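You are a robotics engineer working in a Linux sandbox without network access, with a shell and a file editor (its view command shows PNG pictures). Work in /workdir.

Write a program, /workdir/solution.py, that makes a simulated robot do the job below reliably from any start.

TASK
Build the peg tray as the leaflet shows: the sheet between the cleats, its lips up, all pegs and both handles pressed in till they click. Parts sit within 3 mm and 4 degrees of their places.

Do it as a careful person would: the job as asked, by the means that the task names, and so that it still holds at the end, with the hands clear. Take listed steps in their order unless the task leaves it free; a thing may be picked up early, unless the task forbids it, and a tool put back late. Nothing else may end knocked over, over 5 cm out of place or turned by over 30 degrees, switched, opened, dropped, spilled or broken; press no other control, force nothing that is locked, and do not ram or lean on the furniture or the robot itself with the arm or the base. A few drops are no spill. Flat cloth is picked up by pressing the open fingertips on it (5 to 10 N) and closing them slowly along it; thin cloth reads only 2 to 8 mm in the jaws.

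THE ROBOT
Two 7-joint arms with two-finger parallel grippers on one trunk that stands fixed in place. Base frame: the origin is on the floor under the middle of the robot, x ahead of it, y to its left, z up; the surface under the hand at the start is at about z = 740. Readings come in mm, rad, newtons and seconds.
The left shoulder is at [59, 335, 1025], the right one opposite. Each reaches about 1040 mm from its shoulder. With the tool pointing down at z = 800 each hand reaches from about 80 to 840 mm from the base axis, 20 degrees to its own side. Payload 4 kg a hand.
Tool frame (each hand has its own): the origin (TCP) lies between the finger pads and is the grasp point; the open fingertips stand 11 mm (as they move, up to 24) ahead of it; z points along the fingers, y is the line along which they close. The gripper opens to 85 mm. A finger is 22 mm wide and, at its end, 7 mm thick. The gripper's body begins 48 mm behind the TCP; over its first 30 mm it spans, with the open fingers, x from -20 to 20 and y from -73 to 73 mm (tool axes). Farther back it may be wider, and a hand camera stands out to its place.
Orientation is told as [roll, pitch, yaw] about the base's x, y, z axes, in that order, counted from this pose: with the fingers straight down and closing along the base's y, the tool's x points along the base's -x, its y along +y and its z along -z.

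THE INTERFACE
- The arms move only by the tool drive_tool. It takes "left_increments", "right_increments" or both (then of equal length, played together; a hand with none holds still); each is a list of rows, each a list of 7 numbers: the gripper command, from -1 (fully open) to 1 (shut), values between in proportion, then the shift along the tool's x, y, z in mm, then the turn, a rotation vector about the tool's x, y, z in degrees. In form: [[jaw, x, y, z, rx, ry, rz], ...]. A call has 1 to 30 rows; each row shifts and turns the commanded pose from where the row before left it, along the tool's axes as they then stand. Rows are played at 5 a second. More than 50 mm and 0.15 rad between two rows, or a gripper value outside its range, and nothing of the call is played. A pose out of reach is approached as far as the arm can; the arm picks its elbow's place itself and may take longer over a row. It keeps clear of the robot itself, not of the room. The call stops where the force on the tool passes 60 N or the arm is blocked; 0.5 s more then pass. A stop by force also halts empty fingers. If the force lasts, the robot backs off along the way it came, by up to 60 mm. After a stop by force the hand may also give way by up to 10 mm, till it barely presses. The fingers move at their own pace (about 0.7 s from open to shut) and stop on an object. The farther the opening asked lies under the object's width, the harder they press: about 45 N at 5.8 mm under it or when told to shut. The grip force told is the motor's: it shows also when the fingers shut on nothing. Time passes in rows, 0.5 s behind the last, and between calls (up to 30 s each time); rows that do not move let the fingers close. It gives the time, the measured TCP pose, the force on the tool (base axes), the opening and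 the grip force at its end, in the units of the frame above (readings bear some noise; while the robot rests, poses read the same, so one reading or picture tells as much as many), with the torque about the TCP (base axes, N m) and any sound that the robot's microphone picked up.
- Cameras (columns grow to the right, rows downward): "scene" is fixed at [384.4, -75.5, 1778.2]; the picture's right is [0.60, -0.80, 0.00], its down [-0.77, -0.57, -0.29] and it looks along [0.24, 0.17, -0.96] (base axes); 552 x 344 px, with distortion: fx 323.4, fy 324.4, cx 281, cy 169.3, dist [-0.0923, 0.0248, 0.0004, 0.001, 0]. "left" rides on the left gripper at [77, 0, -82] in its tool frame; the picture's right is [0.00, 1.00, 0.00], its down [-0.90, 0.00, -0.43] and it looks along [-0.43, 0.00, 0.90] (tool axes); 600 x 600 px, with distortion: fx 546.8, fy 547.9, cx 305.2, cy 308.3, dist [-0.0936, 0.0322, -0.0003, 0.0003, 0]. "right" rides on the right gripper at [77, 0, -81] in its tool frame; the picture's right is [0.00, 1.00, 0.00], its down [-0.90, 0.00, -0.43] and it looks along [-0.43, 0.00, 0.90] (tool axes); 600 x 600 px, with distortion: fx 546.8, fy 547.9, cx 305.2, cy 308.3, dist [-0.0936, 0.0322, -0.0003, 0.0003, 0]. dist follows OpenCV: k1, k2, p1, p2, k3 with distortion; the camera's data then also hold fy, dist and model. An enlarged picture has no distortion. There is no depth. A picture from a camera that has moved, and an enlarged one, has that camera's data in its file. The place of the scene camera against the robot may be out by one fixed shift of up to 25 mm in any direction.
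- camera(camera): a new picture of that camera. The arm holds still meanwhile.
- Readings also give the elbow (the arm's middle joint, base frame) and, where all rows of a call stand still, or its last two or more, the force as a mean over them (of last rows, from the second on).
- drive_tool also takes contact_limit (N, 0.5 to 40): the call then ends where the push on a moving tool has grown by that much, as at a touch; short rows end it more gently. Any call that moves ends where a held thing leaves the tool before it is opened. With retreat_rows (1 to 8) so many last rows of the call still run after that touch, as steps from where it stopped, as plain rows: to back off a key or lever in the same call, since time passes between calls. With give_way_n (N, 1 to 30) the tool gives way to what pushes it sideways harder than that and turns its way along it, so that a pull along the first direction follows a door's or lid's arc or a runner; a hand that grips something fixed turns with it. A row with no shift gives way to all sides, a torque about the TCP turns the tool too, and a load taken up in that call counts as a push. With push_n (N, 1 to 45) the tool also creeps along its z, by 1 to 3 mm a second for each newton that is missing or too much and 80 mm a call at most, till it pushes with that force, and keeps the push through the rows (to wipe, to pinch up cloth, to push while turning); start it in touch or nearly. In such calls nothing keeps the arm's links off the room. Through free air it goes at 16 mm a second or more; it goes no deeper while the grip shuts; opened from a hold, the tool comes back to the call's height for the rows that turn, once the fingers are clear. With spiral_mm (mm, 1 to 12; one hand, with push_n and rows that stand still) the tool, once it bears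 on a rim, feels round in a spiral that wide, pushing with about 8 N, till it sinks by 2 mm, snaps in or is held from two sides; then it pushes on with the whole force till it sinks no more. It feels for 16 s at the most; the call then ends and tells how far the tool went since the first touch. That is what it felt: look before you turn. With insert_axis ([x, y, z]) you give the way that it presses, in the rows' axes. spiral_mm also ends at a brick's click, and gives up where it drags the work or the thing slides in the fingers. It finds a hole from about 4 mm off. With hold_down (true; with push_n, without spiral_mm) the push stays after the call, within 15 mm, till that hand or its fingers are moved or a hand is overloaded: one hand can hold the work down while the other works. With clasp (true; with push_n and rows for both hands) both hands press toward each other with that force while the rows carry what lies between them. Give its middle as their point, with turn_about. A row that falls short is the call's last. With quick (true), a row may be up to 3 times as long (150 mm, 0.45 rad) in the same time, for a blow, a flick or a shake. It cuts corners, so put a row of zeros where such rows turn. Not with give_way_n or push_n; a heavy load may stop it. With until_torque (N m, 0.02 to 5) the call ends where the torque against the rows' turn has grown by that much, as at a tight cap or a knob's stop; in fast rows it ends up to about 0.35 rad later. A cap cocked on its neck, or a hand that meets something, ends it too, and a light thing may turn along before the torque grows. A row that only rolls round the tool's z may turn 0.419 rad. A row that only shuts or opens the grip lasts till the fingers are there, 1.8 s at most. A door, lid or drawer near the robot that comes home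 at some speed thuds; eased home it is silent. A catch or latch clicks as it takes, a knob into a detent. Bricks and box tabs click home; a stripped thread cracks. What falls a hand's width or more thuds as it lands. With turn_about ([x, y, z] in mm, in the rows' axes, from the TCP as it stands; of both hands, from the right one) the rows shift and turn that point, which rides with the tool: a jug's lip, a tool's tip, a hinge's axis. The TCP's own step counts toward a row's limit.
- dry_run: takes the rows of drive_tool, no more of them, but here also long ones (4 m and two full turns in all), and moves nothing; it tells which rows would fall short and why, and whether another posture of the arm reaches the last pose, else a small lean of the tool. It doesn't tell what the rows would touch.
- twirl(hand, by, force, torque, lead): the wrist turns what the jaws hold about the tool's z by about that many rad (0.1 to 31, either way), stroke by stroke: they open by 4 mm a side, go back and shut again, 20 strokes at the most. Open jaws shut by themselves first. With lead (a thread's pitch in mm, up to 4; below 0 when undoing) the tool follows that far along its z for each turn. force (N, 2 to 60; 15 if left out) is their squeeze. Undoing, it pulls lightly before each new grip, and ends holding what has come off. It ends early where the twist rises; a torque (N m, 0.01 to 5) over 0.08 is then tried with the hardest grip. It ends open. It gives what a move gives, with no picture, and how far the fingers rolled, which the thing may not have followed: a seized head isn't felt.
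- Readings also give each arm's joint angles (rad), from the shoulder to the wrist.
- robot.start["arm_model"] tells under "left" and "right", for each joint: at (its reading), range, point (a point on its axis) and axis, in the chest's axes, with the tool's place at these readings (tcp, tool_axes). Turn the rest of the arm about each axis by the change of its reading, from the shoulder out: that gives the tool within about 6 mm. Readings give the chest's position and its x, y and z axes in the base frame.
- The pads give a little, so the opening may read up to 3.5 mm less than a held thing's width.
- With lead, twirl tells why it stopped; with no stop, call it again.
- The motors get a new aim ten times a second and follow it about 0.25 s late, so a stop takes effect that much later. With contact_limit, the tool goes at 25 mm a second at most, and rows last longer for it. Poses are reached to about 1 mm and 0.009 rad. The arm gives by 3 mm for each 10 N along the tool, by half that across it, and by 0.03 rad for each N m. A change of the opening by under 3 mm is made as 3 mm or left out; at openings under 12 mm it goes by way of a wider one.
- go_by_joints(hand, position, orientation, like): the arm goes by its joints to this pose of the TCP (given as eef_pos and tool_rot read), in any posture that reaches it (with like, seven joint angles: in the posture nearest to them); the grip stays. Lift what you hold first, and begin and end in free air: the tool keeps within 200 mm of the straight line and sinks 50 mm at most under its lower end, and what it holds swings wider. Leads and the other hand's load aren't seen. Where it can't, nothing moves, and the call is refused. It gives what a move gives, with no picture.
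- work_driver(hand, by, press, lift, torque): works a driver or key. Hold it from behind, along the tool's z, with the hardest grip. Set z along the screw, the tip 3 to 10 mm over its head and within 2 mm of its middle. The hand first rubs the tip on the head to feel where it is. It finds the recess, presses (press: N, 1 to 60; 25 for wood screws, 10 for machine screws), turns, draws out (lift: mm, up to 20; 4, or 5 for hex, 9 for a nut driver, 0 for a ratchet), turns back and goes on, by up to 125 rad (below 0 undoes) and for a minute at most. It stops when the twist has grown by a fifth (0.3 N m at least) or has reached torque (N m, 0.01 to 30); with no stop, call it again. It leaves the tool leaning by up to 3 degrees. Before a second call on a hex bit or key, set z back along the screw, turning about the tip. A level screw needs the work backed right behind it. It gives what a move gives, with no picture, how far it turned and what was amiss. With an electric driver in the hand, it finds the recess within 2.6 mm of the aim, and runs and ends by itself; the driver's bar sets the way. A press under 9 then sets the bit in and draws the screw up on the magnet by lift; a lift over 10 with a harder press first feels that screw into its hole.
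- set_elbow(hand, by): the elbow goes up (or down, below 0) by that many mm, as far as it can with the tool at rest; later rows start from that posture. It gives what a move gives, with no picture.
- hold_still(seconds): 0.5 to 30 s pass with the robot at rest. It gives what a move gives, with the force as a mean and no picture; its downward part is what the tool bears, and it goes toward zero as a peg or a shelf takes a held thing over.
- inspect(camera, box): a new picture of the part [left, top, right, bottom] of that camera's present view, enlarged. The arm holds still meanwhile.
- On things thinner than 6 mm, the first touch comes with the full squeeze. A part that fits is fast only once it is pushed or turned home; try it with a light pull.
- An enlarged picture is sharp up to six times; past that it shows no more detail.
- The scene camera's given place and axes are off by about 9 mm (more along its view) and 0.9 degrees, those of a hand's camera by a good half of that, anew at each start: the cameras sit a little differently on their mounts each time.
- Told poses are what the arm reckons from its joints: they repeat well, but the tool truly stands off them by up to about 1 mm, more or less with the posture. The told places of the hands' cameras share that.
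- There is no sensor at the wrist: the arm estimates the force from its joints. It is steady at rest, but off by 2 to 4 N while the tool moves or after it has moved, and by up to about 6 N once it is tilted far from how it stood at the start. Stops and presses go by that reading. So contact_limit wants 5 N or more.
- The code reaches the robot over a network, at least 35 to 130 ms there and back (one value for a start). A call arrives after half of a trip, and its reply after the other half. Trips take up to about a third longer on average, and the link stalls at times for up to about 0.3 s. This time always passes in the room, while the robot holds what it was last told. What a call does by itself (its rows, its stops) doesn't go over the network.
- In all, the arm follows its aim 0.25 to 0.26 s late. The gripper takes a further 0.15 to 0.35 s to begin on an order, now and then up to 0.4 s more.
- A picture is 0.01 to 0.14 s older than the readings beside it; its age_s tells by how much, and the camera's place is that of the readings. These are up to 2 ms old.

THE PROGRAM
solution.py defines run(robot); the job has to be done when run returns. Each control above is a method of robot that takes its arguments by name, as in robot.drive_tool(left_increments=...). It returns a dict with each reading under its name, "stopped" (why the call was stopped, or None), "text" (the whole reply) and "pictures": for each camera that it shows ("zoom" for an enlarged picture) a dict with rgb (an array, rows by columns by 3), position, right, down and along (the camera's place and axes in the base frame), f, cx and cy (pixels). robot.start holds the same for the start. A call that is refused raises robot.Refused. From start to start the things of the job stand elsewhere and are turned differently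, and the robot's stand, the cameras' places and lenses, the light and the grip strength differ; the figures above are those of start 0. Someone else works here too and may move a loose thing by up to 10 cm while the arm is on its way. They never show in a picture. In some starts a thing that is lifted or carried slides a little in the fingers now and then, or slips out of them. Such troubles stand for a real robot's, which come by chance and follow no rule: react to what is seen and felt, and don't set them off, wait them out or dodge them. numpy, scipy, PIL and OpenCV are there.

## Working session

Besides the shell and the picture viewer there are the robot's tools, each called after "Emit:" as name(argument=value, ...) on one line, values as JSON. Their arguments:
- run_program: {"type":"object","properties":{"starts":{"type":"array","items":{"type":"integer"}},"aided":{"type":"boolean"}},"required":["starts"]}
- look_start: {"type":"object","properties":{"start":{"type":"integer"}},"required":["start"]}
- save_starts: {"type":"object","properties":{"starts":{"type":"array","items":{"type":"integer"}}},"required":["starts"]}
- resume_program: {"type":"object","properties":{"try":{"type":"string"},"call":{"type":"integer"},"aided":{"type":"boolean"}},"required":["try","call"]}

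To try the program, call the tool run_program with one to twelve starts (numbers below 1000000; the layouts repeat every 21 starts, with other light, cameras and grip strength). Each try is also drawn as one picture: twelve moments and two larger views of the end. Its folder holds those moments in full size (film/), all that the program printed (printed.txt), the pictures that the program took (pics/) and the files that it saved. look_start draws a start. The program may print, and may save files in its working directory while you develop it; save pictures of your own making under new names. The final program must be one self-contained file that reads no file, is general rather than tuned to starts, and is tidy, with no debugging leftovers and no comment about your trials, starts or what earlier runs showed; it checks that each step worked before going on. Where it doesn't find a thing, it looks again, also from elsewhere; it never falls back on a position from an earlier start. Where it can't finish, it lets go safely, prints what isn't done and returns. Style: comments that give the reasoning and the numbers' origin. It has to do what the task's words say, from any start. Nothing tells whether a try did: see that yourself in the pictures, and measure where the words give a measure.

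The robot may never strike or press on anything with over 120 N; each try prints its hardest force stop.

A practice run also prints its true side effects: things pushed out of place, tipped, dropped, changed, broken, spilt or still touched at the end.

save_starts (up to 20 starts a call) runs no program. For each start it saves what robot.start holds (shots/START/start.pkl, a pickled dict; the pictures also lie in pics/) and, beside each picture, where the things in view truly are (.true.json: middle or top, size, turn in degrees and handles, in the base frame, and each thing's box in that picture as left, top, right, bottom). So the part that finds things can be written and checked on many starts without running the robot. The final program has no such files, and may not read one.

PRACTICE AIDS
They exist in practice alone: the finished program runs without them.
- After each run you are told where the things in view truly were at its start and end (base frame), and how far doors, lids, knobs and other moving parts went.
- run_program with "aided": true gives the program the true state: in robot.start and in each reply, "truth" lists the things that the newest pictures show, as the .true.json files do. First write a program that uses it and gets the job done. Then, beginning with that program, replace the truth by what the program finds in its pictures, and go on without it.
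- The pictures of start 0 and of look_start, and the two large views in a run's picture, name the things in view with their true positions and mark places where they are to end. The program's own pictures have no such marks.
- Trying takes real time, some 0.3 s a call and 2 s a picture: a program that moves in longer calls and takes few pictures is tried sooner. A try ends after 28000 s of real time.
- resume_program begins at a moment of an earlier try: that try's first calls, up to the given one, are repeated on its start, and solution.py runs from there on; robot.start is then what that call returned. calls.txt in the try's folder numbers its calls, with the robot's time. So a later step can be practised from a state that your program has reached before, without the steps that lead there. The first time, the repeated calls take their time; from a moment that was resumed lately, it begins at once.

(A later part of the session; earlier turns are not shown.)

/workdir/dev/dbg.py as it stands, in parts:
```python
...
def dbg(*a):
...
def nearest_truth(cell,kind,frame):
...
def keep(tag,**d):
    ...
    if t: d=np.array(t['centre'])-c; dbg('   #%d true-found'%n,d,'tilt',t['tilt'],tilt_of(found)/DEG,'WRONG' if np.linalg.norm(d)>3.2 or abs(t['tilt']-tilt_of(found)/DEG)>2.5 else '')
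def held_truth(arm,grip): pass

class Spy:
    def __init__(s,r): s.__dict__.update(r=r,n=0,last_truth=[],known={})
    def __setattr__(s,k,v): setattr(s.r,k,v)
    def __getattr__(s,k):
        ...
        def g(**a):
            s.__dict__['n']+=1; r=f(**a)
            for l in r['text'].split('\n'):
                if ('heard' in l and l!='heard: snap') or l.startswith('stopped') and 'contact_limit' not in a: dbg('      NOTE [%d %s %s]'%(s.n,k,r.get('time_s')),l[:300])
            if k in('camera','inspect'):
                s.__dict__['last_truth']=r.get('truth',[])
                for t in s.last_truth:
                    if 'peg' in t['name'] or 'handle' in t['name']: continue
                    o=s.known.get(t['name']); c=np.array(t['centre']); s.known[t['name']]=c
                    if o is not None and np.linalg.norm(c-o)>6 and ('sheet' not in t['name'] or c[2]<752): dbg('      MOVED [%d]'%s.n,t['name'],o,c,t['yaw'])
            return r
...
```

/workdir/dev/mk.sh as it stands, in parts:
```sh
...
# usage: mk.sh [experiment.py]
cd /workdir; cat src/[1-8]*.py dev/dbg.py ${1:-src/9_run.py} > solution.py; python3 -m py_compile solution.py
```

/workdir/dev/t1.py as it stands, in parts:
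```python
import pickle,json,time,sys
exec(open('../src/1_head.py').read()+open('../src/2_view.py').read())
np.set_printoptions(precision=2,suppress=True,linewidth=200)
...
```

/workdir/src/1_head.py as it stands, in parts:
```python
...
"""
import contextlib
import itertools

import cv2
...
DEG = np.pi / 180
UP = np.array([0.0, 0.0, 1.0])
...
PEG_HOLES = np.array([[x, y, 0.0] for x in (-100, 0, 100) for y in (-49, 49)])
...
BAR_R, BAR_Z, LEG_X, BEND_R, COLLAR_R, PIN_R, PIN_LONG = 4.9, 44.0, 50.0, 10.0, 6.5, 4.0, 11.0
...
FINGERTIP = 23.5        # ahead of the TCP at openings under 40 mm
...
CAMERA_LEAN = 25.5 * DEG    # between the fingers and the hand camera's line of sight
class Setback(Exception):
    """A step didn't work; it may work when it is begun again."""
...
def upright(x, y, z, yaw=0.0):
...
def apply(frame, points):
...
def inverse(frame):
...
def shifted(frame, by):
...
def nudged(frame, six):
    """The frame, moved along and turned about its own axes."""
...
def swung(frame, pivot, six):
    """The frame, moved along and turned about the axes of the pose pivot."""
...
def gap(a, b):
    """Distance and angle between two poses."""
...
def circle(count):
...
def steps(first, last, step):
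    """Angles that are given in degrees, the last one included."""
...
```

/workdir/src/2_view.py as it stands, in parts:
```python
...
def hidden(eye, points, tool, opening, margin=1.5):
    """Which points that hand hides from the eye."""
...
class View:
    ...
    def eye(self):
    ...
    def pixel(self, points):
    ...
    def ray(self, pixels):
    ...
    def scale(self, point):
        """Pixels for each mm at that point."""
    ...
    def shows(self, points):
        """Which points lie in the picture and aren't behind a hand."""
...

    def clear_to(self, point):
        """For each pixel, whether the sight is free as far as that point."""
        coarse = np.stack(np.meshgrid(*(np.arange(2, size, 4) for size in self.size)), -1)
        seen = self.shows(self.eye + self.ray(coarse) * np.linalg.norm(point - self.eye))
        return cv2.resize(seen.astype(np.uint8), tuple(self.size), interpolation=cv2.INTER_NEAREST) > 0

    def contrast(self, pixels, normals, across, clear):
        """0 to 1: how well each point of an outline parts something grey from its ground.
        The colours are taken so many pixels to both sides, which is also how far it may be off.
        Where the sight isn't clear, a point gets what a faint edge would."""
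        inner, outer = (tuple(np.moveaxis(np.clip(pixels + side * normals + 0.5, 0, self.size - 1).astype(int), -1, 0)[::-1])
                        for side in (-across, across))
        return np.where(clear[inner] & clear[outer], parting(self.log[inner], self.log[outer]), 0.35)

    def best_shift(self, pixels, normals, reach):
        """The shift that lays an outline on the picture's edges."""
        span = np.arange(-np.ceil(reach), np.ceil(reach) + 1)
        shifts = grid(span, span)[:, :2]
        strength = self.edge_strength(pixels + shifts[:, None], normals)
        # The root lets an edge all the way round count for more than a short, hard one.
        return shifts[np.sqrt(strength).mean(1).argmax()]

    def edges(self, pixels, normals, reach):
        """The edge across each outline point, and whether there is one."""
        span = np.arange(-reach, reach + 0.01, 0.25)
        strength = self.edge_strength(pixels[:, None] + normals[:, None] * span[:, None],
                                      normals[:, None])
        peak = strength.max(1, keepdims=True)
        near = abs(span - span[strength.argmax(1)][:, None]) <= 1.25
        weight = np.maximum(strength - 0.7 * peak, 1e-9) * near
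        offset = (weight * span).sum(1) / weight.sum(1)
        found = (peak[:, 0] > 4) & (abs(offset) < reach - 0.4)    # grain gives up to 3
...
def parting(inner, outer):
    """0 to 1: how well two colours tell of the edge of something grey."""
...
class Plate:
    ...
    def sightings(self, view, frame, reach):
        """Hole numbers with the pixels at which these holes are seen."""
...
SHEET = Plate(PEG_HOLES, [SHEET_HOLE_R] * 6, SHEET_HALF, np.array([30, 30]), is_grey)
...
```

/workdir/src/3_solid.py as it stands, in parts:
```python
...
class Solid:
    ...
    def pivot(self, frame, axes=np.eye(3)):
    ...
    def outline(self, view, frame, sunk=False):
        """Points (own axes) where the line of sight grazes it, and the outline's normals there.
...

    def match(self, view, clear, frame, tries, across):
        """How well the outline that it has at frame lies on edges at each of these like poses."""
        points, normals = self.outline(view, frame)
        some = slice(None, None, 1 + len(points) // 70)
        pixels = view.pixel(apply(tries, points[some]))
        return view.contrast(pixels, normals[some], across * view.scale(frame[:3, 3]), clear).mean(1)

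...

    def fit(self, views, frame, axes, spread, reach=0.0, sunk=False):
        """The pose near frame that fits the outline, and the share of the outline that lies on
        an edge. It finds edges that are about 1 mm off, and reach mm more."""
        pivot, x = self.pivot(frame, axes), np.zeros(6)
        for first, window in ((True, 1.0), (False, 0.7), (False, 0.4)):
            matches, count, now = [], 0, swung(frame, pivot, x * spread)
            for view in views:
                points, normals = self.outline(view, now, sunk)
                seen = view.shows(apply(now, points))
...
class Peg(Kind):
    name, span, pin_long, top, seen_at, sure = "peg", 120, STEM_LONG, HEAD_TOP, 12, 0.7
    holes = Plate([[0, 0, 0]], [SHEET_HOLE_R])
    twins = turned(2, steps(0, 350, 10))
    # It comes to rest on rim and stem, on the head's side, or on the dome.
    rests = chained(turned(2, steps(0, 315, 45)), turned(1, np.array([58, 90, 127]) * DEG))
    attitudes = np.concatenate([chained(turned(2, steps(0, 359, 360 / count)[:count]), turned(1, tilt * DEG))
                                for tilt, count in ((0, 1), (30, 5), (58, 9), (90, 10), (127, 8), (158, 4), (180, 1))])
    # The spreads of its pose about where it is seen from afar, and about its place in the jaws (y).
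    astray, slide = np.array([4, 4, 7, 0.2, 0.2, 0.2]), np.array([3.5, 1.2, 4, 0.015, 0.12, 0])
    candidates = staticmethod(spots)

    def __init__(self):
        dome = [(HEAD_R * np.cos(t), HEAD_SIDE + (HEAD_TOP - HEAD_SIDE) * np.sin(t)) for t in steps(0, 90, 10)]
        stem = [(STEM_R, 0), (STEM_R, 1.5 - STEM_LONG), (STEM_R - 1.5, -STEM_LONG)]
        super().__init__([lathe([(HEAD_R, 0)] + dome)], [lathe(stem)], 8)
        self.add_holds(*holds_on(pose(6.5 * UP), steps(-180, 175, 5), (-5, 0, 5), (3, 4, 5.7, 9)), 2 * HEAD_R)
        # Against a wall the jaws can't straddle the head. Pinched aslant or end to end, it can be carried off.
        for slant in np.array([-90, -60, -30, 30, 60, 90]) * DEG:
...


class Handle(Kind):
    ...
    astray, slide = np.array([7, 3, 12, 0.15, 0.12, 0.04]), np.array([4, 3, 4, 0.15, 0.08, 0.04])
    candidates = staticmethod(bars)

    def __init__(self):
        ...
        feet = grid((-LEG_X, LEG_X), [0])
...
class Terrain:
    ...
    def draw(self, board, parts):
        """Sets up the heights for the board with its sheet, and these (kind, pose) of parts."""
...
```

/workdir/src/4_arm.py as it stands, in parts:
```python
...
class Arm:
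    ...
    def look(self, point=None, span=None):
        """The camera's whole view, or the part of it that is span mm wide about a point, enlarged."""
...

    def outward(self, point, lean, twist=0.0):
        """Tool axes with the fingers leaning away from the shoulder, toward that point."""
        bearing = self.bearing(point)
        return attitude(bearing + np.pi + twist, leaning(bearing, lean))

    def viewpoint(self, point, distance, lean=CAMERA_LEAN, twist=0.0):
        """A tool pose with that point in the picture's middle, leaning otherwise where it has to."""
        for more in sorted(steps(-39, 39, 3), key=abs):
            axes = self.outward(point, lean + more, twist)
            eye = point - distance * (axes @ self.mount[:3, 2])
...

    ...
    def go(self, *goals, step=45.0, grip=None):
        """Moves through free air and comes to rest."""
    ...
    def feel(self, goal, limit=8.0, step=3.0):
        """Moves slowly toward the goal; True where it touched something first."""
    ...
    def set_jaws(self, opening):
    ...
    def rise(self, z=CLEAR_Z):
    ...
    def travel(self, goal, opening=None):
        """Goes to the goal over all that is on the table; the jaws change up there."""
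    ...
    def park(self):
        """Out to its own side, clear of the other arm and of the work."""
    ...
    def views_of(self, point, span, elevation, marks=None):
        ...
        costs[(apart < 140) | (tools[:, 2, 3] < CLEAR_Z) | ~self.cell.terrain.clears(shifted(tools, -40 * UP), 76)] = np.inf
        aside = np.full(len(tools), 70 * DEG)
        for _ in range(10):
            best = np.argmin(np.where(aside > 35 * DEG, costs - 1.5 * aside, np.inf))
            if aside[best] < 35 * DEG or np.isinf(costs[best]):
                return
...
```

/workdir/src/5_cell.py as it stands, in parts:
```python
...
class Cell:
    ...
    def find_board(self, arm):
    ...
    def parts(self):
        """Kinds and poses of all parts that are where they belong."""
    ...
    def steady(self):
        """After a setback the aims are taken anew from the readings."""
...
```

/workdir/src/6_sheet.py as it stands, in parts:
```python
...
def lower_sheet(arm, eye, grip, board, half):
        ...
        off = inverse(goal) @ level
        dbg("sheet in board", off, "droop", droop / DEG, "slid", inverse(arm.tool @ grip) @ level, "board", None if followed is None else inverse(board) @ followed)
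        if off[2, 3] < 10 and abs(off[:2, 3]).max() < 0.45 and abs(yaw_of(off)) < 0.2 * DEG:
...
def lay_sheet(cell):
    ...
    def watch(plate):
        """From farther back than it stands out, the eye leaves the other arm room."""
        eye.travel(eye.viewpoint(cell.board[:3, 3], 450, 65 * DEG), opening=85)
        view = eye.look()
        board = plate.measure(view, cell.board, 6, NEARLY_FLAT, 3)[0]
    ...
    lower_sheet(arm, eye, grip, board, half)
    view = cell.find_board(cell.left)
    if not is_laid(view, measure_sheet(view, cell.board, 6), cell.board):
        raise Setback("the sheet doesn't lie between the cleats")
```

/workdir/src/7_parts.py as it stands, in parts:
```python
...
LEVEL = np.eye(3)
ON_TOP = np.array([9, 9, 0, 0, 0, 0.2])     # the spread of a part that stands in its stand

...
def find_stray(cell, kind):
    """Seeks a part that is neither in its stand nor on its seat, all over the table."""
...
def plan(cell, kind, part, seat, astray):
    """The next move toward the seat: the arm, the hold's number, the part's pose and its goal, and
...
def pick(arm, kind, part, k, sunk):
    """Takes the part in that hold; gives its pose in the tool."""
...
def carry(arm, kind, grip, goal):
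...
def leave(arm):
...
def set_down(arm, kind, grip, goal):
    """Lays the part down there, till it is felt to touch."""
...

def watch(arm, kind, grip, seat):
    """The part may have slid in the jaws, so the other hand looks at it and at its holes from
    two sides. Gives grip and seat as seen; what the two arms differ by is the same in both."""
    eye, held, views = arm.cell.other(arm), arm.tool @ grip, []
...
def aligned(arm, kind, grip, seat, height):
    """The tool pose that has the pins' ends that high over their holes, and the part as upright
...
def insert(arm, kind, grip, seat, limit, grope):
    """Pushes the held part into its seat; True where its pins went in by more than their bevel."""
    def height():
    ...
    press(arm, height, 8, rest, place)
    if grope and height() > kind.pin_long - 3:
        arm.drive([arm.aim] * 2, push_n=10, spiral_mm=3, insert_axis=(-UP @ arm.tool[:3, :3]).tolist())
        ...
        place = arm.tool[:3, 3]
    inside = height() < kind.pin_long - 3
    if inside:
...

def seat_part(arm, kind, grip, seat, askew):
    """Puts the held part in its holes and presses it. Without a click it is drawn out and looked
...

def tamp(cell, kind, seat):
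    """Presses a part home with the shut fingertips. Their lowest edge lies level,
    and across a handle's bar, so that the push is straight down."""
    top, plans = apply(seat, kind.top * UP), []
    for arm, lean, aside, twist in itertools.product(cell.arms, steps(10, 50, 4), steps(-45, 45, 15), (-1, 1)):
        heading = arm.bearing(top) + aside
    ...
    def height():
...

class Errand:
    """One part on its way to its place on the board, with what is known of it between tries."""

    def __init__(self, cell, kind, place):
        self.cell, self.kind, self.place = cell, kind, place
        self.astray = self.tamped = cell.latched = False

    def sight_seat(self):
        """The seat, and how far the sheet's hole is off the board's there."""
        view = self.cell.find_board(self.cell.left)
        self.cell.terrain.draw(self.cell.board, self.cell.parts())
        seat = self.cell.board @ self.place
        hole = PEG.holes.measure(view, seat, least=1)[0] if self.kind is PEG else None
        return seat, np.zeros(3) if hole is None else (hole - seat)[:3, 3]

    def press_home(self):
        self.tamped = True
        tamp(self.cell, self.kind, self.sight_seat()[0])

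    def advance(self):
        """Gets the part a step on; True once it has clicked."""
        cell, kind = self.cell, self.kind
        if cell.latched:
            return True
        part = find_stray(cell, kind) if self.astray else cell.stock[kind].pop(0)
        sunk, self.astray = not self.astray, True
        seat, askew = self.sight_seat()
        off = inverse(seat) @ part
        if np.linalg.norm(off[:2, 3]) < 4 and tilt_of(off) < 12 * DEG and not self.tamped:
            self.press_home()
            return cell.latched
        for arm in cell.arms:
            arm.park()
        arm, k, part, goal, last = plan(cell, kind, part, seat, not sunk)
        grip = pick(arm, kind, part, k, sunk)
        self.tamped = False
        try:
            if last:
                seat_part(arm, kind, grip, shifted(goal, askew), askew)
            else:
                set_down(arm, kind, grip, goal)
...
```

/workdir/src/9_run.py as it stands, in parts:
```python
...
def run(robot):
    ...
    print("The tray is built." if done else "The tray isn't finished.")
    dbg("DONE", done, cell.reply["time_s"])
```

View /tmp/b.png

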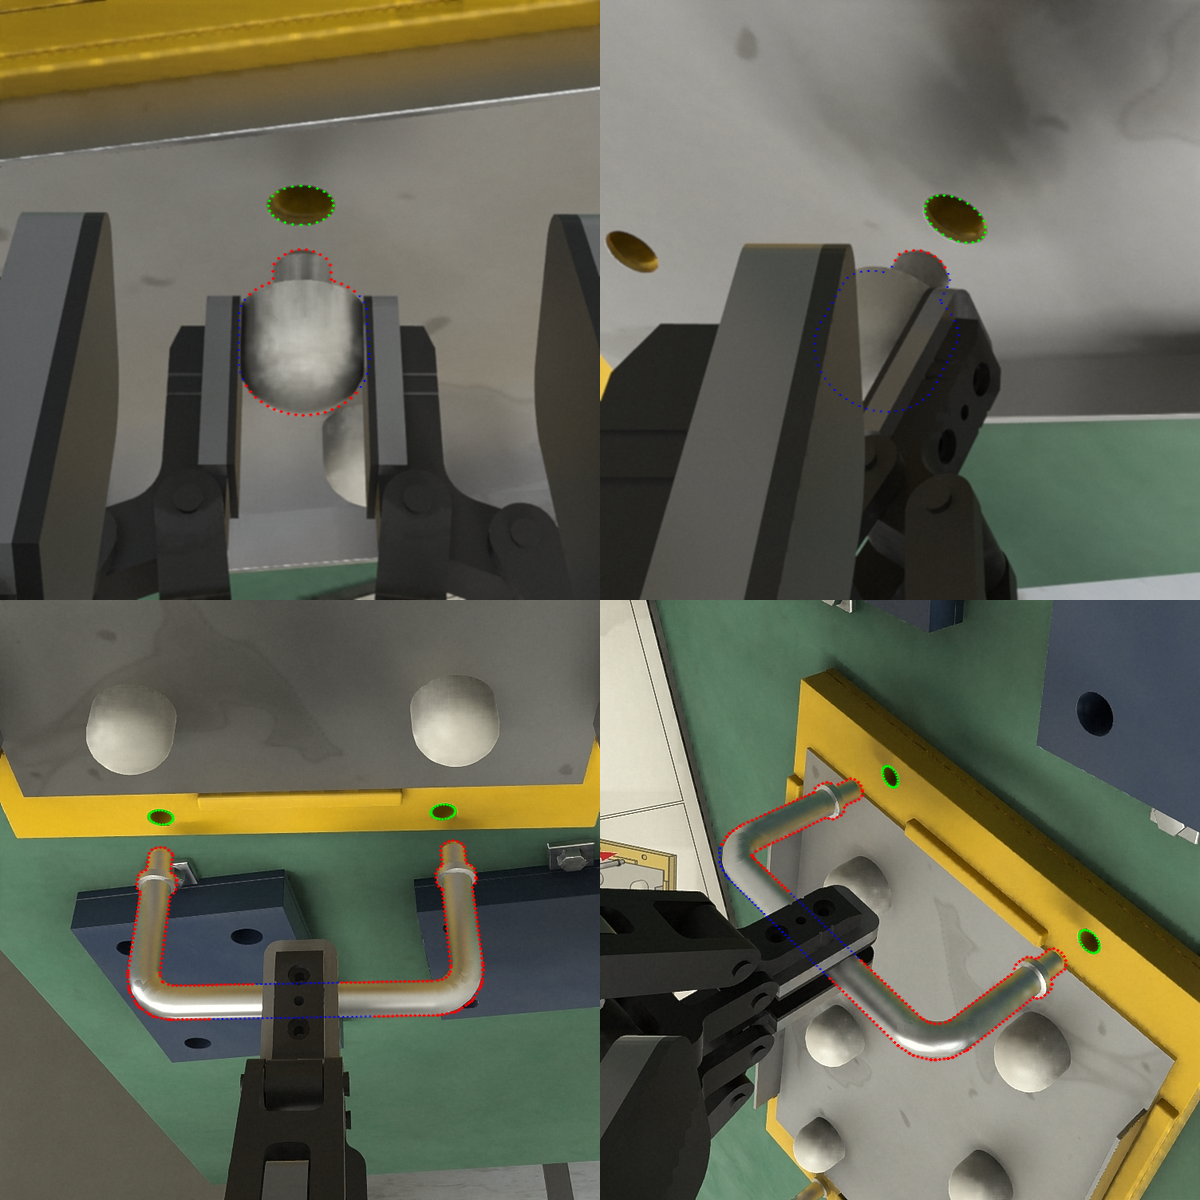

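```bash
cd /workdir; cp -r src src_v3; python3 - <<'EOF'
import re
def sub(f,a,b):
    s=open(f).read(); assert s.count(a)==1,(f,a,s.count(a)); open(f,'w').write(s.replace(a,b))
def between(f,a,b,new):
    s=open(f).read(); i=s.index(a); j=s.index(b,i) if b else len(s); open(f,'w').write(s[:i]+new+s[j:])
sub('src/1_head.py','import contextlib\n','import contextlib\nimport functools\n')
between('src/2_view.py','    def clear_to(self, point):','    def best_shift(','''    def clear_to(self, point):
        """For each pixel, whether the sight is free as far as that point."""
        coarse = np.stack(np.meshgrid(*(np.arange(2, size, 4) for size in self.size)), -1)
        seen = self.shows(self.eye + self.ray(coarse) * np.linalg.norm(point - self.eye))
        return cv2.resize(seen.astype(np.uint8), tuple(self.size), interpolation=cv2.INTER_NEAREST) > 0

    @functools.cached_property
    def lines(self):
        """0 to 1 for each of eight directions and each pixel: how plain an edge lies across it."""
        across = np.array([np.linalg.norm(self.slopes[..., :3] * x + self.slopes[..., 3:] * y, axis=-1)
                           for x, y, _ in circle(16)[:8].astype(np.float32)])
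        plain = np.maximum(across - np.roll(across, 4, 0), 0)
        return plain / (plain + 5)

    def judge(self, point, slack):
        """A function that tells, from 0 to 1, how well each pixel of an outline near that point lies
        on the edge of something grey, give or take slack mm. Colour tells on the table, sharp
        lines tell on the grey sheet. Where the sight isn't clear, it says what a faint edge would."""
        clear, slack = self.clear_to(point), slack * self.scale(point)
        window = (2 * round(0.6 * slack) + 1,) * 2
        lines = np.stack([cv2.blur(cv2.dilate(line, np.ones(window)), window) for line in self.lines], -1)

        def score(pixels, normals):
            inner, on, outer = (tuple(np.clip(pixels + side * normals + 0.5, 0, self.size - 1).astype(int).T[::-1])
                                for side in (-slack, 0, slack))
            direction = np.round(np.arctan2(normals[:, 1:], normals[:, :1]) * 8 / np.pi).astype(int) % 8
            both = (parting(self.log[inner], self.log[outer]) + lines[(*on, direction)]) / 2
            return np.where(clear[inner] & clear[outer], both, 0.35).mean(0)
        return score

''')
between('src/3_solid.py','    def match(self','    def fit(self','''    def match(self, view, judge, frame, tries):
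        """How well the outline that it has at frame lies on edges at each of these like poses."""
        points, normals = self.outline(view, frame)
        some = slice(None, None, 1 + len(points) // 70)
        return judge(view.pixel(apply(tries, points[some])), normals[some])

    def search(self, views, frames, axes, spread):
        """The best fit and its share, from rough poses that may be off by spread (along and about
        these axes, through its middle). Random tries close in; the worse half drops out each round."""
        chance = np.random.default_rng(0)
        runs = [(0, frame, frame, np.zeros(6)) for frame in frames] * max(1, 8 // len(frames))
        for shrink, slack in ((1, 2.5), (0.6, 2.0), (0.35, 1.5), (0.2, 1.0), (0.1, 0.7)):
            judges = [view.judge(apply(frames[0], self.middle), slack) for view in views]
            for k, (_, now, rough, x) in enumerate(runs):
                xs = np.vstack([x, x + shrink * chance.normal(size=(400, 6))])
                tries = swung(rough, self.pivot(rough, axes), xs * spread)
                scores = np.mean([self.match(*pair, now, tries) for pair in zip(views, judges)], 0)
                scores -= 0.003 * (xs ** 2).sum(1)      # of two like matches, the nearer one wins
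                runs[k] = scores.max(), tries[scores.argmax()], rough, xs[scores.argmax()]
            runs = sorted(runs, key=lambda run: -run[0])[:max(4, len(runs) // 2)]
        return max((self.fit(views, run[1], axes, spread) for run in runs[:4]), key=lambda fit: fit[1])

''')
sub('src/3_solid.py','''    candidates = staticmethod(spots)
''','''    play = np.array([2, 0, 0, 0, 0, 0])     # what is unsure of a fresh grip
    candidates = staticmethod(spots)
''')
sub('src/3_solid.py','''    candidates = staticmethod(bars)
''','''    play = np.array([2, 0, 0, 0.03, 0, 0.01])
    candidates = staticmethod(bars)
''')
# arm
sub('src/4_arm.py','''    def outward(self, point, lean, twist=0.0):
        """Tool axes with the fingers leaning away from the shoulder, toward that point."""
        bearing = self.bearing(point)
''','''    def outward(self, point, lean, twist=0.0, aside=0.0):
        """Tool axes with the fingers leaning toward that point: away from the shoulder, or from farther out."""
        bearing = self.bearing(point) - self.side * aside
''')
sub('src/4_arm.py','lean=CAMERA_LEAN, twist=0.0):','lean=CAMERA_LEAN, twist=0.0, aside=0.0):')
sub('src/4_arm.py','self.outward(point, lean + more, twist)','self.outward(point, lean + more, twist, aside)')
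sub('src/4_arm.py','''        aside = np.full(len(tools), 70 * DEG)
''','''        aside = np.full(len(tools), 70 * DEG)
        self.rise()
        self.set_jaws(85)
''')
# sheet
sub('src/6_sheet.py','''        """From farther back than it stands out, the eye leaves the other arm room."""
        eye.travel(eye.viewpoint(cell.board[:3, 3], 450, 65 * DEG), opening=85)
''','''        """Leaning far back, the eye leaves the other arm room; it picks the side where that hides least."""
        holes, holder = apply(cell.board, PEG_HOLES), cell.board @ upright(0, 0, 7, half) @ hold
        stands = [eye.viewpoint(cell.board[:3, 3], 450, 65 * DEG, aside=aside) for aside in steps(0, 45, 15)]
        eye.travel(min(stands, key=lambda tool: hidden((tool @ eye.mount)[:3, 3], holes, holder, 2, 9).sum()), opening=85)
''')
sub('src/6_sheet.py','''        dbg("sheet in board", off,''','''        dbg("sheet in board", len(SHEET.sightings(view, nudged(seen, [0, 0, 2, 0, 0, 0]), 2)), off,''')
# parts
f='src/7_parts.py'
sub(f,'''def watch(arm, kind, grip, seat):
    """The part may have slid in the jaws, so the other hand looks at it and at its holes from
    two sides.''','''def check_grip(arm, kind, grip):
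    """The grip as the hand's own camera shows it; None where the part has slid, for one view can't tell how."""
    held, tips = arm.tool @ grip, kind.holes.holes - kind.pin_long * UP
    view = arm.look(apply(held, kind.middle), kind.span)
    found, share = kind.fit([view], held, held[:3, :3], kind.play, 3)
    dbg("own", share, inverse(held) @ found, abs(apply(found, tips) - apply(held, tips)).max()); own_truth(arm, kind, held, found, view)
    if share > 0.35 and abs(apply(found, tips) - apply(held, tips)).max() < 1.2:
        return inverse(arm.tool) @ found
    return None


def watch(arm, kind, grip, seat):
    """The other hand looks at the held part and at its holes from
    two sides.''')
sub(f,'''    if grope and height() > kind.pin_long - 3:''','''    if grope and height() > ENTERED:''')
sub(f,'''    inside = height() < kind.pin_long - 3''','''    inside = height() < ENTERED''')
sub(f,'''ON_TOP = np.array''','''ENTERED = 8.0       # a part that is less high over its seat has its pins' bevels in the board
ON_TOP = np.array''')
sub(f,'True where its pins went in by more than their bevel.','True where its pins went in.')
between(f,'def seat_part(','def tamp(','''def seat_part(arm, kind, grip, seat, fresh):
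    """Puts the held part in its holes and presses it. Without a click it is drawn out and looked
    at again; when it goes in for the second time, it is left there for the fingertips."""
    cell, entries = arm.cell, 0
    # Held by one leg, a handle can't be pressed straight.
    firm = abs(apply(inverse(grip), FINGERTIP * UP)[0]) < LEG_X / 2
    carry(arm, kind, grip, seat)
    for attempt in range(6):
        arm.go(aligned(arm, kind, grip, seat, 14), step=15)
        believed, grip = grip, check_grip(arm, kind, grip) if fresh and attempt == 0 else None
        if grip is None:
            grip, seat = watch(arm, kind, believed, seat)
            if attempt < 3 and gap(grip, believed)[1] > 5 * DEG:
                continue
        entries += insert(arm, kind, grip, seat, 24 if firm else 9, attempt > 1)
        if cell.latched or entries > firm or arm.feel(shifted(arm.aim, 14 * UP), 10):
            leave(arm)
            return
    raise Setback("it didn't find its holes")


''')
sub(f,'def tamp(cell, kind, seat):','def tamp(cell, kind, place):')
sub(f,'''    top, plans = apply(seat, kind.top * UP), []
''','''    cell.find_board(cell.left)
    seat = cell.board @ place
    top, plans = apply(seat, kind.top * UP), []
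''')
between(f,'class Errand:',None,'''class Errand:
    """One part on its way to its place on the board, with what is known of it between tries."""

    def __init__(self, cell, kind, place):
        self.cell, self.kind, self.place = cell, kind, place
        self.home = cell.stock[kind].pop(0)     # None once it may have left its stand
        self.tamped = cell.latched = False

    def advance(self):
        """Gets the part a step on; True once it has clicked."""
        cell, kind, fresh = self.cell, self.kind, self.home is not None
        if cell.latched:
            return True
        part = self.home if fresh else find_stray(cell, kind)
        off = inverse(cell.board @ self.place) @ part
        in_holes = np.linalg.norm(off[:2, 3]) < 4 and abs(off[2, 2]) > np.cos(12 * DEG) and not self.tamped
        if in_holes or self.move(part, fresh) and not cell.latched:
            self.tamped = True
            tamp(cell, kind, self.place)
        return cell.latched

    def move(self, part, fresh):
        """Takes it to its seat (True), or to where it lies better."""
        cell, kind, board = self.cell, self.kind, self.cell.board
        for arm in cell.arms:
            arm.park()
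        cell.terrain.draw(board, cell.parts())
        arm, k, part, goal, last = plan(cell, kind, part, board @ self.place, not fresh)
        if last:
            # The two arms differ by up to 2 mm, so the one that does it looks for itself.
            cell.find_board(arm)
            if gap(cell.board, board)[0] > 8:
                return False
            goal = cell.board @ inverse(board) @ goal
        self.home, self.tamped = None, False
        grip = pick(arm, kind, part, k, fresh)
        try:
            if last:
                seat_part(arm, kind, grip, goal, fresh)
            else:
                set_down(arm, kind, grip, goal)
        except Setback:
            if arm.holding and not cell.latched:
                cell.steady()
                set_down(arm, kind, grip, part)
            raise
        return last
''')
s=open('dev/dbg.py').read()
s=s.replace("def held_truth(arm,grip): pass","""def held_truth(arm,grip): pass
def own_truth(arm,kind,held,found,view):
    t,c=nearest_truth(arm.cell,kind,held); n=keep('own',kind=kind.name,frame=found,held=held,tool=arm.tool,views=[view],truth=t)
    if t: dbg('   #%d true-believed'%n,np.array(t['centre'])-c,'tilt',t['tilt'])""")
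s=s.replace("s.__dict__['n']+=1; r=f(**a)","import time; t0=time.time(); s.__dict__['n']+=1\n            try: r=f(**a)\n            finally: e=TIMES.setdefault(k,[0,0]); e[0]+=1; e[1]=round(e[1]+time.time()-t0,1)")
s+="TIMES={}\n"
open('dev/dbg.py','w').write(s)
sub('src/9_run.py','dbg("DONE", done, cell.reply["time_s"])','import time; dbg("DONE", done, cell.reply["time_s"], TIMES, time.process_time())')
EOF
export OMP_NUM_THREADS=1 OPENBLAS_NUM_THREADS=1; dev/mk.sh; timeout 300 python3 dev/bench.py w
```

```text
027_start4/watch05.pkl peg ref 0.60 bad 8.9/0.44 18.0/0.27 1.6s
{'peg': (np.int64(118), 120), 'handle': (np.int64(24), 24)}
```

Emit:
run_program(starts=[22,23], aided=true)

```text
start 22: the program ran to its end; ended at 1070 s after 519 calls; force stops 0; side effects: none; picture: runs/028_start22/film.png
truly, at the start (base frame, mm): tray board middle [651.0, 194.0, 750.0], turned -82.0 degrees; facing sheet middle [670.0, 601.0, 749.0], turned 67.0 degrees; locating peg middle [555.0, -52.0, 761.0], turned -90.0 degrees; locating peg middle [555.0, -100.0, 761.0], turned -90.0 degrees; locating peg middle [555.0, -148.0, 761.0], turned -90.0 degrees; locating peg middle [605.0, -52.0, 761.0], turned -90.0 degrees; locating peg middle [605.0, -100.0, 761.0], turned -90.0 degrees; locating peg middle [605.0, -148.0, 761.0], turned -90.0 degrees; carrying handle middle [740.0, -65.0, 775.0], turned -90.0 degrees; carrying handle middle [740.0, -135.0, 775.0], turned -90.0 degrees
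truly, at the end (base frame, mm): tray board middle [651.0, 193.0, 750.0], turned -82.0 degrees; facing sheet middle [651.0, 193.0, 765.0], turned -82.0 degrees; locating peg middle [616.0, 87.0, 762.0], turned -73.0 degrees; locating peg middle [602.0, 186.0, 761.0], turned -61.0 degrees; locating peg middle [588.0, 285.0, 762.0], turned -51.0 degrees; locating peg middle [714.0, 101.0, 761.0], turned -72.0 degrees; locating peg middle [699.0, 200.0, 761.0], turned -62.0 degrees; locating peg middle [685.0, 299.0, 761.0], turned -51.0 degrees; carrying handle middle [628.0, 349.0, 775.0], turned -82.0 degrees; carrying handle middle [673.0, 38.0, 775.0], turned -82.0 degrees
part 8 of 8, a handle: the right arm can't reach there
part 8 of 8, a handle: it isn't where it was
part 8 of 8, a handle: it isn't where it was
The tray is built.

start 23: the program ran to its end; ended at 2889 s after 1028 calls; force stops 0; side effects: none; picture: runs/028_start23/film.png
truly, at the start (base frame, mm): tray board middle [705.0, 181.0, 750.0], turned 1.0 degrees; facing sheet middle [738.0, 419.0, 749.0], turned -179.0 degrees; locating peg middle [555.0, -102.0, 761.0], turned -90.0 degrees; locating peg middle [555.0, -150.0, 761.0], turned -90.0 degrees; locating peg middle [555.0, -198.0, 761.0], turned -90.0 degrees; locating peg middle [605.0, -102.0, 761.0], turned -90.0 degrees; locating peg middle [605.0, -150.0, 761.0], turned -90.0 degrees; locating peg middle [605.0, -198.0, 761.0], turned -90.0 degrees; carrying handle middle [740.0, -115.0, 775.0], turned -90.0 degrees; carrying handle middle [740.0, -185.0, 775.0], turned -90.0 degrees
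truly, at the end (base frame, mm): tray board middle [706.0, 181.0, 750.0], turned 1.0 degrees; facing sheet middle [705.0, 181.0, 765.0], turned -179.0 degrees; locating peg middle [605.0, 228.0, 761.0], turned -59.0 degrees; locating peg middle [705.0, 230.0, 762.0], turned -52.0 degrees; locating peg middle [805.0, 232.0, 762.0], turned -51.0 degrees; locating peg middle [607.0, 130.0, 761.0], turned -67.0 degrees; locating peg middle [707.0, 132.0, 762.0], turned -69.0 degrees; locating peg middle [807.0, 134.0, 762.0], turned -61.0 degrees; carrying handle middle [863.0, 184.0, 775.0], turned 1.0 degrees; carrying handle middle [650.0, 526.0, 746.0], turned 120.0 degrees
part 7 of 8, a handle: it isn't where it was
part 8 of 8, a handle: it slipped out of the jaws
part 8 of 8, a handle: the jaws shut to 0.0 mm instead of 9.8
part 8 of 8, a handle: it slipped out of the jaws
part 8 of 8, a handle: it slipped out of the jaws
part 8 of 8, a handle: it slipped out of the jaws
part 8 of 8, a handle: it slipped out of the jaws
not done: part 8 of 8, a handle
The tray isn't finished.
```

```bash
cd /workdir; grep -v "^pressed True\|^refit\|true-believed\|^calibr\|^found" runs/028_start22/log.txt | cut -c1-280
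```

```text
sheet <[668.8 599.9 740. ] y67.0 t0.0> plan left <[ 0. 94. 26.] y180.0 t0.0> 3.14
   felt l 91.10 <[582.3 636.4 765.9] y-113.0 t0.2> aim-err [0. 0. 0.] F [-1.2, -0.2, 2.8] o 24.90 ["stopped in row 10 (left hand): the force on the tool changed by as much as was asked; the commanded pose now lies on the row's line, as far along as the tool got"]
depth [-0.01 -0.23 -0.1 ]
   lifted 55 26.8 l 95.60 <[581.9 636.5 821.7] y-113.1 t0.3> aim-err [-0.2   0.05 -0.1 ] F [-2.0, 1.2, -2.9] o 2.10 
sheet in board 6 <[1.2 0.9 9.2] y0.2 t0.0> droop 1.74 slid <[ 1.5  0.1 -1.4] y0.0 t0.1> board <[ 0.1 -0.   0. ] y0.0 t0.0>
sheet in board 6 <[-0.2  0.4  7.6] y-0.3 t0.3> droop 1.73 slid <[ 0.2  0.  -0.1] y-0.0 t0.1> board <[ 0.1 -0.   0. ] y0.0 t0.0>
sheet in board 6 <[ 0.  -0.2  7.2] y0.2 t0.3> droop 1.89 slid <[-0.1 -0.1  0.3] y-0.0 t0.1> board <[0.1 0.  0. ] y-0.0 t0.0>
is_laid <[-0.3  0.2 -0.7] y0.0 t0.3> 0.33
CALL 63
PART 1 68 148.30
plan left stop 0 cost 0.43 true True hold <[ 0.   0.  24.3] y0.0 t0.0> pick <[604.8 -52.7 782.3] y140.8 t0.0> put <[712.8 100.9 782.3] y158.1 t0.0> goal tilt 0.00
own 0.39 <[-0.2  0.   0. ] y0.0 t0.0> 0.15
PART 2 103 201.50
plan left stop 0 cost 0.36 true True hold <[ 0.   0.  24.3] y0.0 t0.0> pick <[554.6 -52.6 782.3] y142.3 t0.0> put <[615.9  87.6 782.3] y158.1 t0.0> goal tilt 0.00
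own 0.39 <[-0.5 -0.   0. ] y0.0 t0.0> 0.43
PART 3 139 253.00
plan left stop 0 cost 0.44 true True hold <[ 0.   0.  24.3] y0.0 t0.0> pick <[ 604.7 -100.8  782.3] y140.7 t0.0> put <[698.4 200.4 782.3] y168.1 t0.0> goal tilt 0.00
own 0.39 <[-0.2  0.  -0. ] y-0.0 t0.0> 0.18
PART 4 175 304.60
plan left stop 0 cost 0.36 true True hold <[ 0.   0.  24.3] y0.0 t0.0> pick <[ 554.5 -100.7  782.3] y139.9 t0.0> put <[601.6 186.  782.3] y168.0 t0.0> goal tilt 0.00
own 0.44 <[-0.2 -0.   0. ] y0.0 t0.0> 0.16
PART 5 211 357.50
plan left stop 0 cost 0.73 true True hold <[ 1.7  0.  25.9] y0.0 t5.0> pick <[ 603.2 -147.8  783.9] y140.1 t5.0> put <[682.8 298.6 783.9] y178.0 t5.0> goal tilt 0.00
own 0.30 <[0.1 0.  0. ] y0.0 t0.0> 0.06
   view right heading -5 <[522.2 294.9 897.6] y-29.6 t26.4> [0.794, 1.117, -0.799, 0.791, 1.1, 1.166, 1.183] 398.80
   view right heading 35 <[562.8 190.5 897. ] y10.1 t26.4> [0.29, 1.094, -1.119, 1.161, 1.035, 0.942, 2.0] 402.20
watched 2 share 0.73 in seat <[-0.8  0.8 27.1] y-0.1 t1.1> slid <[ 0.6 -0.9 -0.1] y-0.0 t1.0> 
   #6 true-found [ 1.03 -0.75  0.44] tilt 1 1.07 
PART 6 252 421.70
plan left stop 0 cost 0.42 true True hold <[ 0.   0.  24.3] y0.0 t0.0> pick <[ 554.4 -148.7  782.3] y139.7 t0.0> put <[587.7 284.4 782.3] y178.1 t0.0> goal tilt 0.00
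own 0.37 <[0.1 0.  0. ] y-0.0 t0.0> 0.11
PART 7 288 481.40
plan left stop 0 cost 1.07 true True hold <[ 3.2 -1.  53.9] y1.0 t18.9> pick <[736.1 -65.  809.9] y-179.4 t18.9> put <[624.5 348.1 809.9] y-171.0 t18.9> goal tilt 0.00
own 0.45 <[ 1.6 -1.   0. ] y-2.5 t1.2> 3.12
   view right heading 80 <[600.1 191.4 910.8] y80.3 t20.6> [0.998, 1.19, 1.293, 0.75, -1.438, 1.511, -2.026] 525.00
   view right heading 120 <[687.2 184.7 898.1] y171.0 t38.4> [0.511, 1.124, 0.08, 0.656, -0.716, 1.058, -0.382] 530.60
watched 2 share 0.67 in seat <[-1.1 -0.6 26. ] y-0.1 t1.2> slid <[-1.2 -1.3  0.7] y-0.2 t1.1> 
   #9 true-found [-0.43  0.45  0.  ] tilt 1 1.17 
PART 8 329 550.90
plan right stop 0 cost 0.55 true True hold <[-1.1  0.  54.4] y-180.0 t6.0> pick <[ 738.1 -136.   810.4] y179.9 t6.0> put <[670.8  36.7 810.4] y-171.9 t6.0> goal tilt 0.00
own 0.46 <[-1.8 -0.1  0. ] y-1.3 t0.2> 1.86
   view left heading -86 <[660.8 197.1 910.9] y-85.7 t20.4> [0.159, 0.799, 0.243, 1.166, -0.567, 1.22, -1.428] 593.00
REFUSED it found no way there; nothing moved
REFUSED it found no way there; nothing moved
REFUSED it found no way there; nothing moved
REFUSED it found no way there; nothing moved
REFUSED it found no way there; nothing moved
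REFUSED it found no way there; nothing moved
REFUSED it found no way there; nothing moved
REFUSED it found no way there; nothing moved
   view left heading 64 <[ 560.7 -126.2  873.8] y174.2 t61.9> [1.04, 1.309, -0.349, 0.686, 1.332, 1.705, -1.309] 602.10
watched 2 share 0.64 in seat <[-1.2  1.2 24.2] y0.4 t1.8> slid <[-1.6  0.6  0.4] y0.2 t2.0> 
   #11 true-found [ 1.33  0.68 -0.18] tilt 1 1.83 
   SHORT r 606.10 <[671.7  37.6 832.7] y-171.5 t6.3> aim-err [0. 0. 0.] F [-1.2, 1.4, 1.4] o 9.60 ['right hand out of reach, approached as far as the arm can: row 2 (row 2: the arm would meet the other arm; short by 6.0 mm and 0.017 rad)']
SETBACK part 8 of 8, a handle the right arm can't reach there 369
hints 0.88 <[ 739.4 -141.6  773. ] y0.0 t0.0> 0.87 <[ 742.9 -121.3  773. ] y0.0 t0.0> 0.83 <[634.6 368.8 755. ] y9.0 t0.0> 0.78 <[566.4 136.8 773. ] y99.0 t0.0> 0.77 <[745.1 146.2 773. ] y99.0 t0.0> 0.77 <[480.4 -47.1 755. ] y90.0 t0.0> 0.73 <[550.5 232.3 773. ] y102.0 t0.0> 0.73
   view right heading 76 <[ 707.2 -267.6  923.1] y76.0 t8.4> [0.3, 0.956, 0.759, 0.89, -0.747, 1.477, -1.534] 679.00
   view right heading -44 <[646.4 -50.2 922.6] y-44.2 t8.6> [0.188, 1.093, -1.096, 0.846, 1.059, 1.593, 1.454] 688.40
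studied handle <[ 739.1 -136.5  756. ] y-0.3 t0.4> tilt 0.36 share 0.53 gap -2.12
   #12 true-found [-0.11  1.36  0.05] tilt 0 
   view right heading -43 <[647.  -32.9 923.1] y-42.7 t8.5> [0.222, 1.105, -1.103, 0.81, 1.072, 1.597, 1.475] 715.20
   view right heading 77 <[ 714.1 -248.8  922.9] y77.3 t8.6> [0.304, 0.981, 0.742, 0.826, -0.749, 1.503, -1.564] 724.80
studied handle <[ 738.9 -136.3  756.1] y-0.4 t0.3> tilt 0.35 share 0.57 gap -2.09
   #13 true-found [ 0.15  1.19 -0.08] tilt 0 
plan right stop 0 cost 0.55 true True hold <[-1.1  0.  54.4] y-180.0 t6.0> pick <[ 737.7 -136.   812.6] y179.7 t6.2> put <[670.9  37.3 810.4] y-172.0 t6.0> goal tilt 0.00
SETBACK part 8 of 8, a handle it isn't where it was 407
hints 0.88 <[ 739.4 -141.9  773. ] y0.0 t0.0> 0.87 <[ 744.6 -121.1  773. ] y0.0 t0.0> 0.83 <[632.5 367.9 755. ] y9.0 t0.0> 0.78 <[566.4 136.1 773. ] y99.0 t0.0> 0.77 <[745.1 141.3 773. ] y99.0 t0.0> 0.73 <[747.5 146.1 773. ] y99.0 t0.0> 0.72 <[546.1 244.8 773. ] y99.0 t0.0> 0.70 
   view right heading 76 <[ 706.9 -268.4  923. ] y76.1 t8.6> [0.295, 0.958, 0.756, 0.887, -0.749, 1.48, -1.531] 802.40
   view right heading -44 <[646.  -50.4 922.9] y-44.2 t8.7> [0.187, 1.093, -1.101, 0.852, 1.065, 1.592, 1.45] 811.80
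studied handle <[ 739.1 -136.2  756.7] y-0.0 t0.6> tilt 0.62 share 0.47 gap -1.66
   #14 true-found [-0.18  1.37 -0.75] tilt 0 
   view right heading -43 <[648.8 -32.1 923.4] y-42.6 t8.6> [0.229, 1.103, -1.084, 0.799, 1.059, 1.593, 1.487] 837.70
   view right heading 77 <[ 715.3 -248.   923.4] y77.6 t8.3> [0.305, 0.984, 0.745, 0.819, -0.747, 1.504, -1.564] 847.30
studied handle <[ 738.9 -136.1  756. ] y-0.2 t0.2> tilt 0.22 share 0.63 gap -2.09
   #15 true-found [0.09 1.04 0.04] tilt 0 
plan right stop 0 cost 0.55 true True hold <[-1.1  0.  54.4] y-180.0 t6.0> pick <[ 737.8 -135.9  812.5] y179.8 t6.0> put <[670.9  37.4 810.4] y-171.9 t6.0> goal tilt 0.00
SETBACK part 8 of 8, a handle it isn't where it was 442
hints 0.88 <[ 739.4 -141.2  773. ] y0.0 t0.0> 0.87 <[ 742.2 -122.1  773. ] y0.0 t0.0> 0.83 <[628.3 367.3 755. ] y9.0 t0.0> 0.80 <[625.1 366.6 755. ] y9.0 t0.0> 0.79 <[566.4 134.7 773. ] y99.0 t0.0> 0.77 <[745.1 142.7 773. ] y99.0 t0.0> 0.73 <[747.5 144.6 773. ] y99.0 t0.0> 0.72 <
   view right heading 76 <[ 706.7 -268.   923.3] y76.1 t8.6> [0.298, 0.958, 0.763, 0.89, -0.754, 1.48, -1.529] 927.80
   view right heading -44 <[646.6 -50.6 922.9] y-44.1 t8.6> [0.183, 1.093, -1.101, 0.852, 1.063, 1.59, 1.452] 937.20
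studied handle <[ 739.  -136.4  755.9] y-0.2 t0.5> tilt 0.47 share 0.50 gap -2.14
   #16 true-found [0.   1.26 0.08] tilt 0 
   view right heading -43 <[646.4 -33.4 923.1] y-42.9 t8.5> [0.225, 1.108, -1.103, 0.805, 1.073, 1.604, 1.475] 960.40
   view right heading 77 <[ 713.  -250.2  923. ] y77.4 t8.5> [0.305, 0.981, 0.75, 0.831, -0.752, 1.504, -1.555] 970.10
studied handle <[ 738.8 -136.1  755.8] y-0.3 t0.0> tilt 0.02 share 0.61 gap -2.19
   #17 true-found [0.18 1.13 0.18] tilt 0 
plan right stop 0 cost 0.55 true True hold <[-1.1  0.  54.4] y-180.0 t6.0> pick <[ 737.7 -136.1  812.5] y179.7 t6.0> put <[670.8  37.3 810.4] y-171.9 t6.0> goal tilt 0.00
   view left heading -86 <[661.8 196.4 911.3] y-85.7 t20.4> [0.161, 0.803, 0.246, 1.161, -0.569, 1.223, -1.429] 1026.00
REFUSED it found no way there; nothing moved
REFUSED it found no way there; nothing moved
REFUSED it found no way there; nothing moved
REFUSED it found no way there; nothing moved
REFUSED it found no way there; nothing moved
   view left heading 4 <[513.1  27.1 910.6] y4.3 t20.6> [0.106, 0.815, -1.101, 1.655, 1.169, 1.173, 1.51] 1035.80
watched 2 share 0.73 in seat <[ 0.2  1.6 22.9] y-0.7 t1.3> slid <[-0.5  0.3 -1.4] y-0.3 t1.3> 
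   #18 true-found [0.94 0.82 0.14] tilt 1 1.34 
DONE True 1069.70 {'go_by_joints': [62, 232.7], 'drive_tool': [346, 623.1], 'camera': [52, 68.9], 'dry_run': [11, 11.4], 'inspect': [45, 57.0], 'hold_still': [3, 17.4]} 193.62
```

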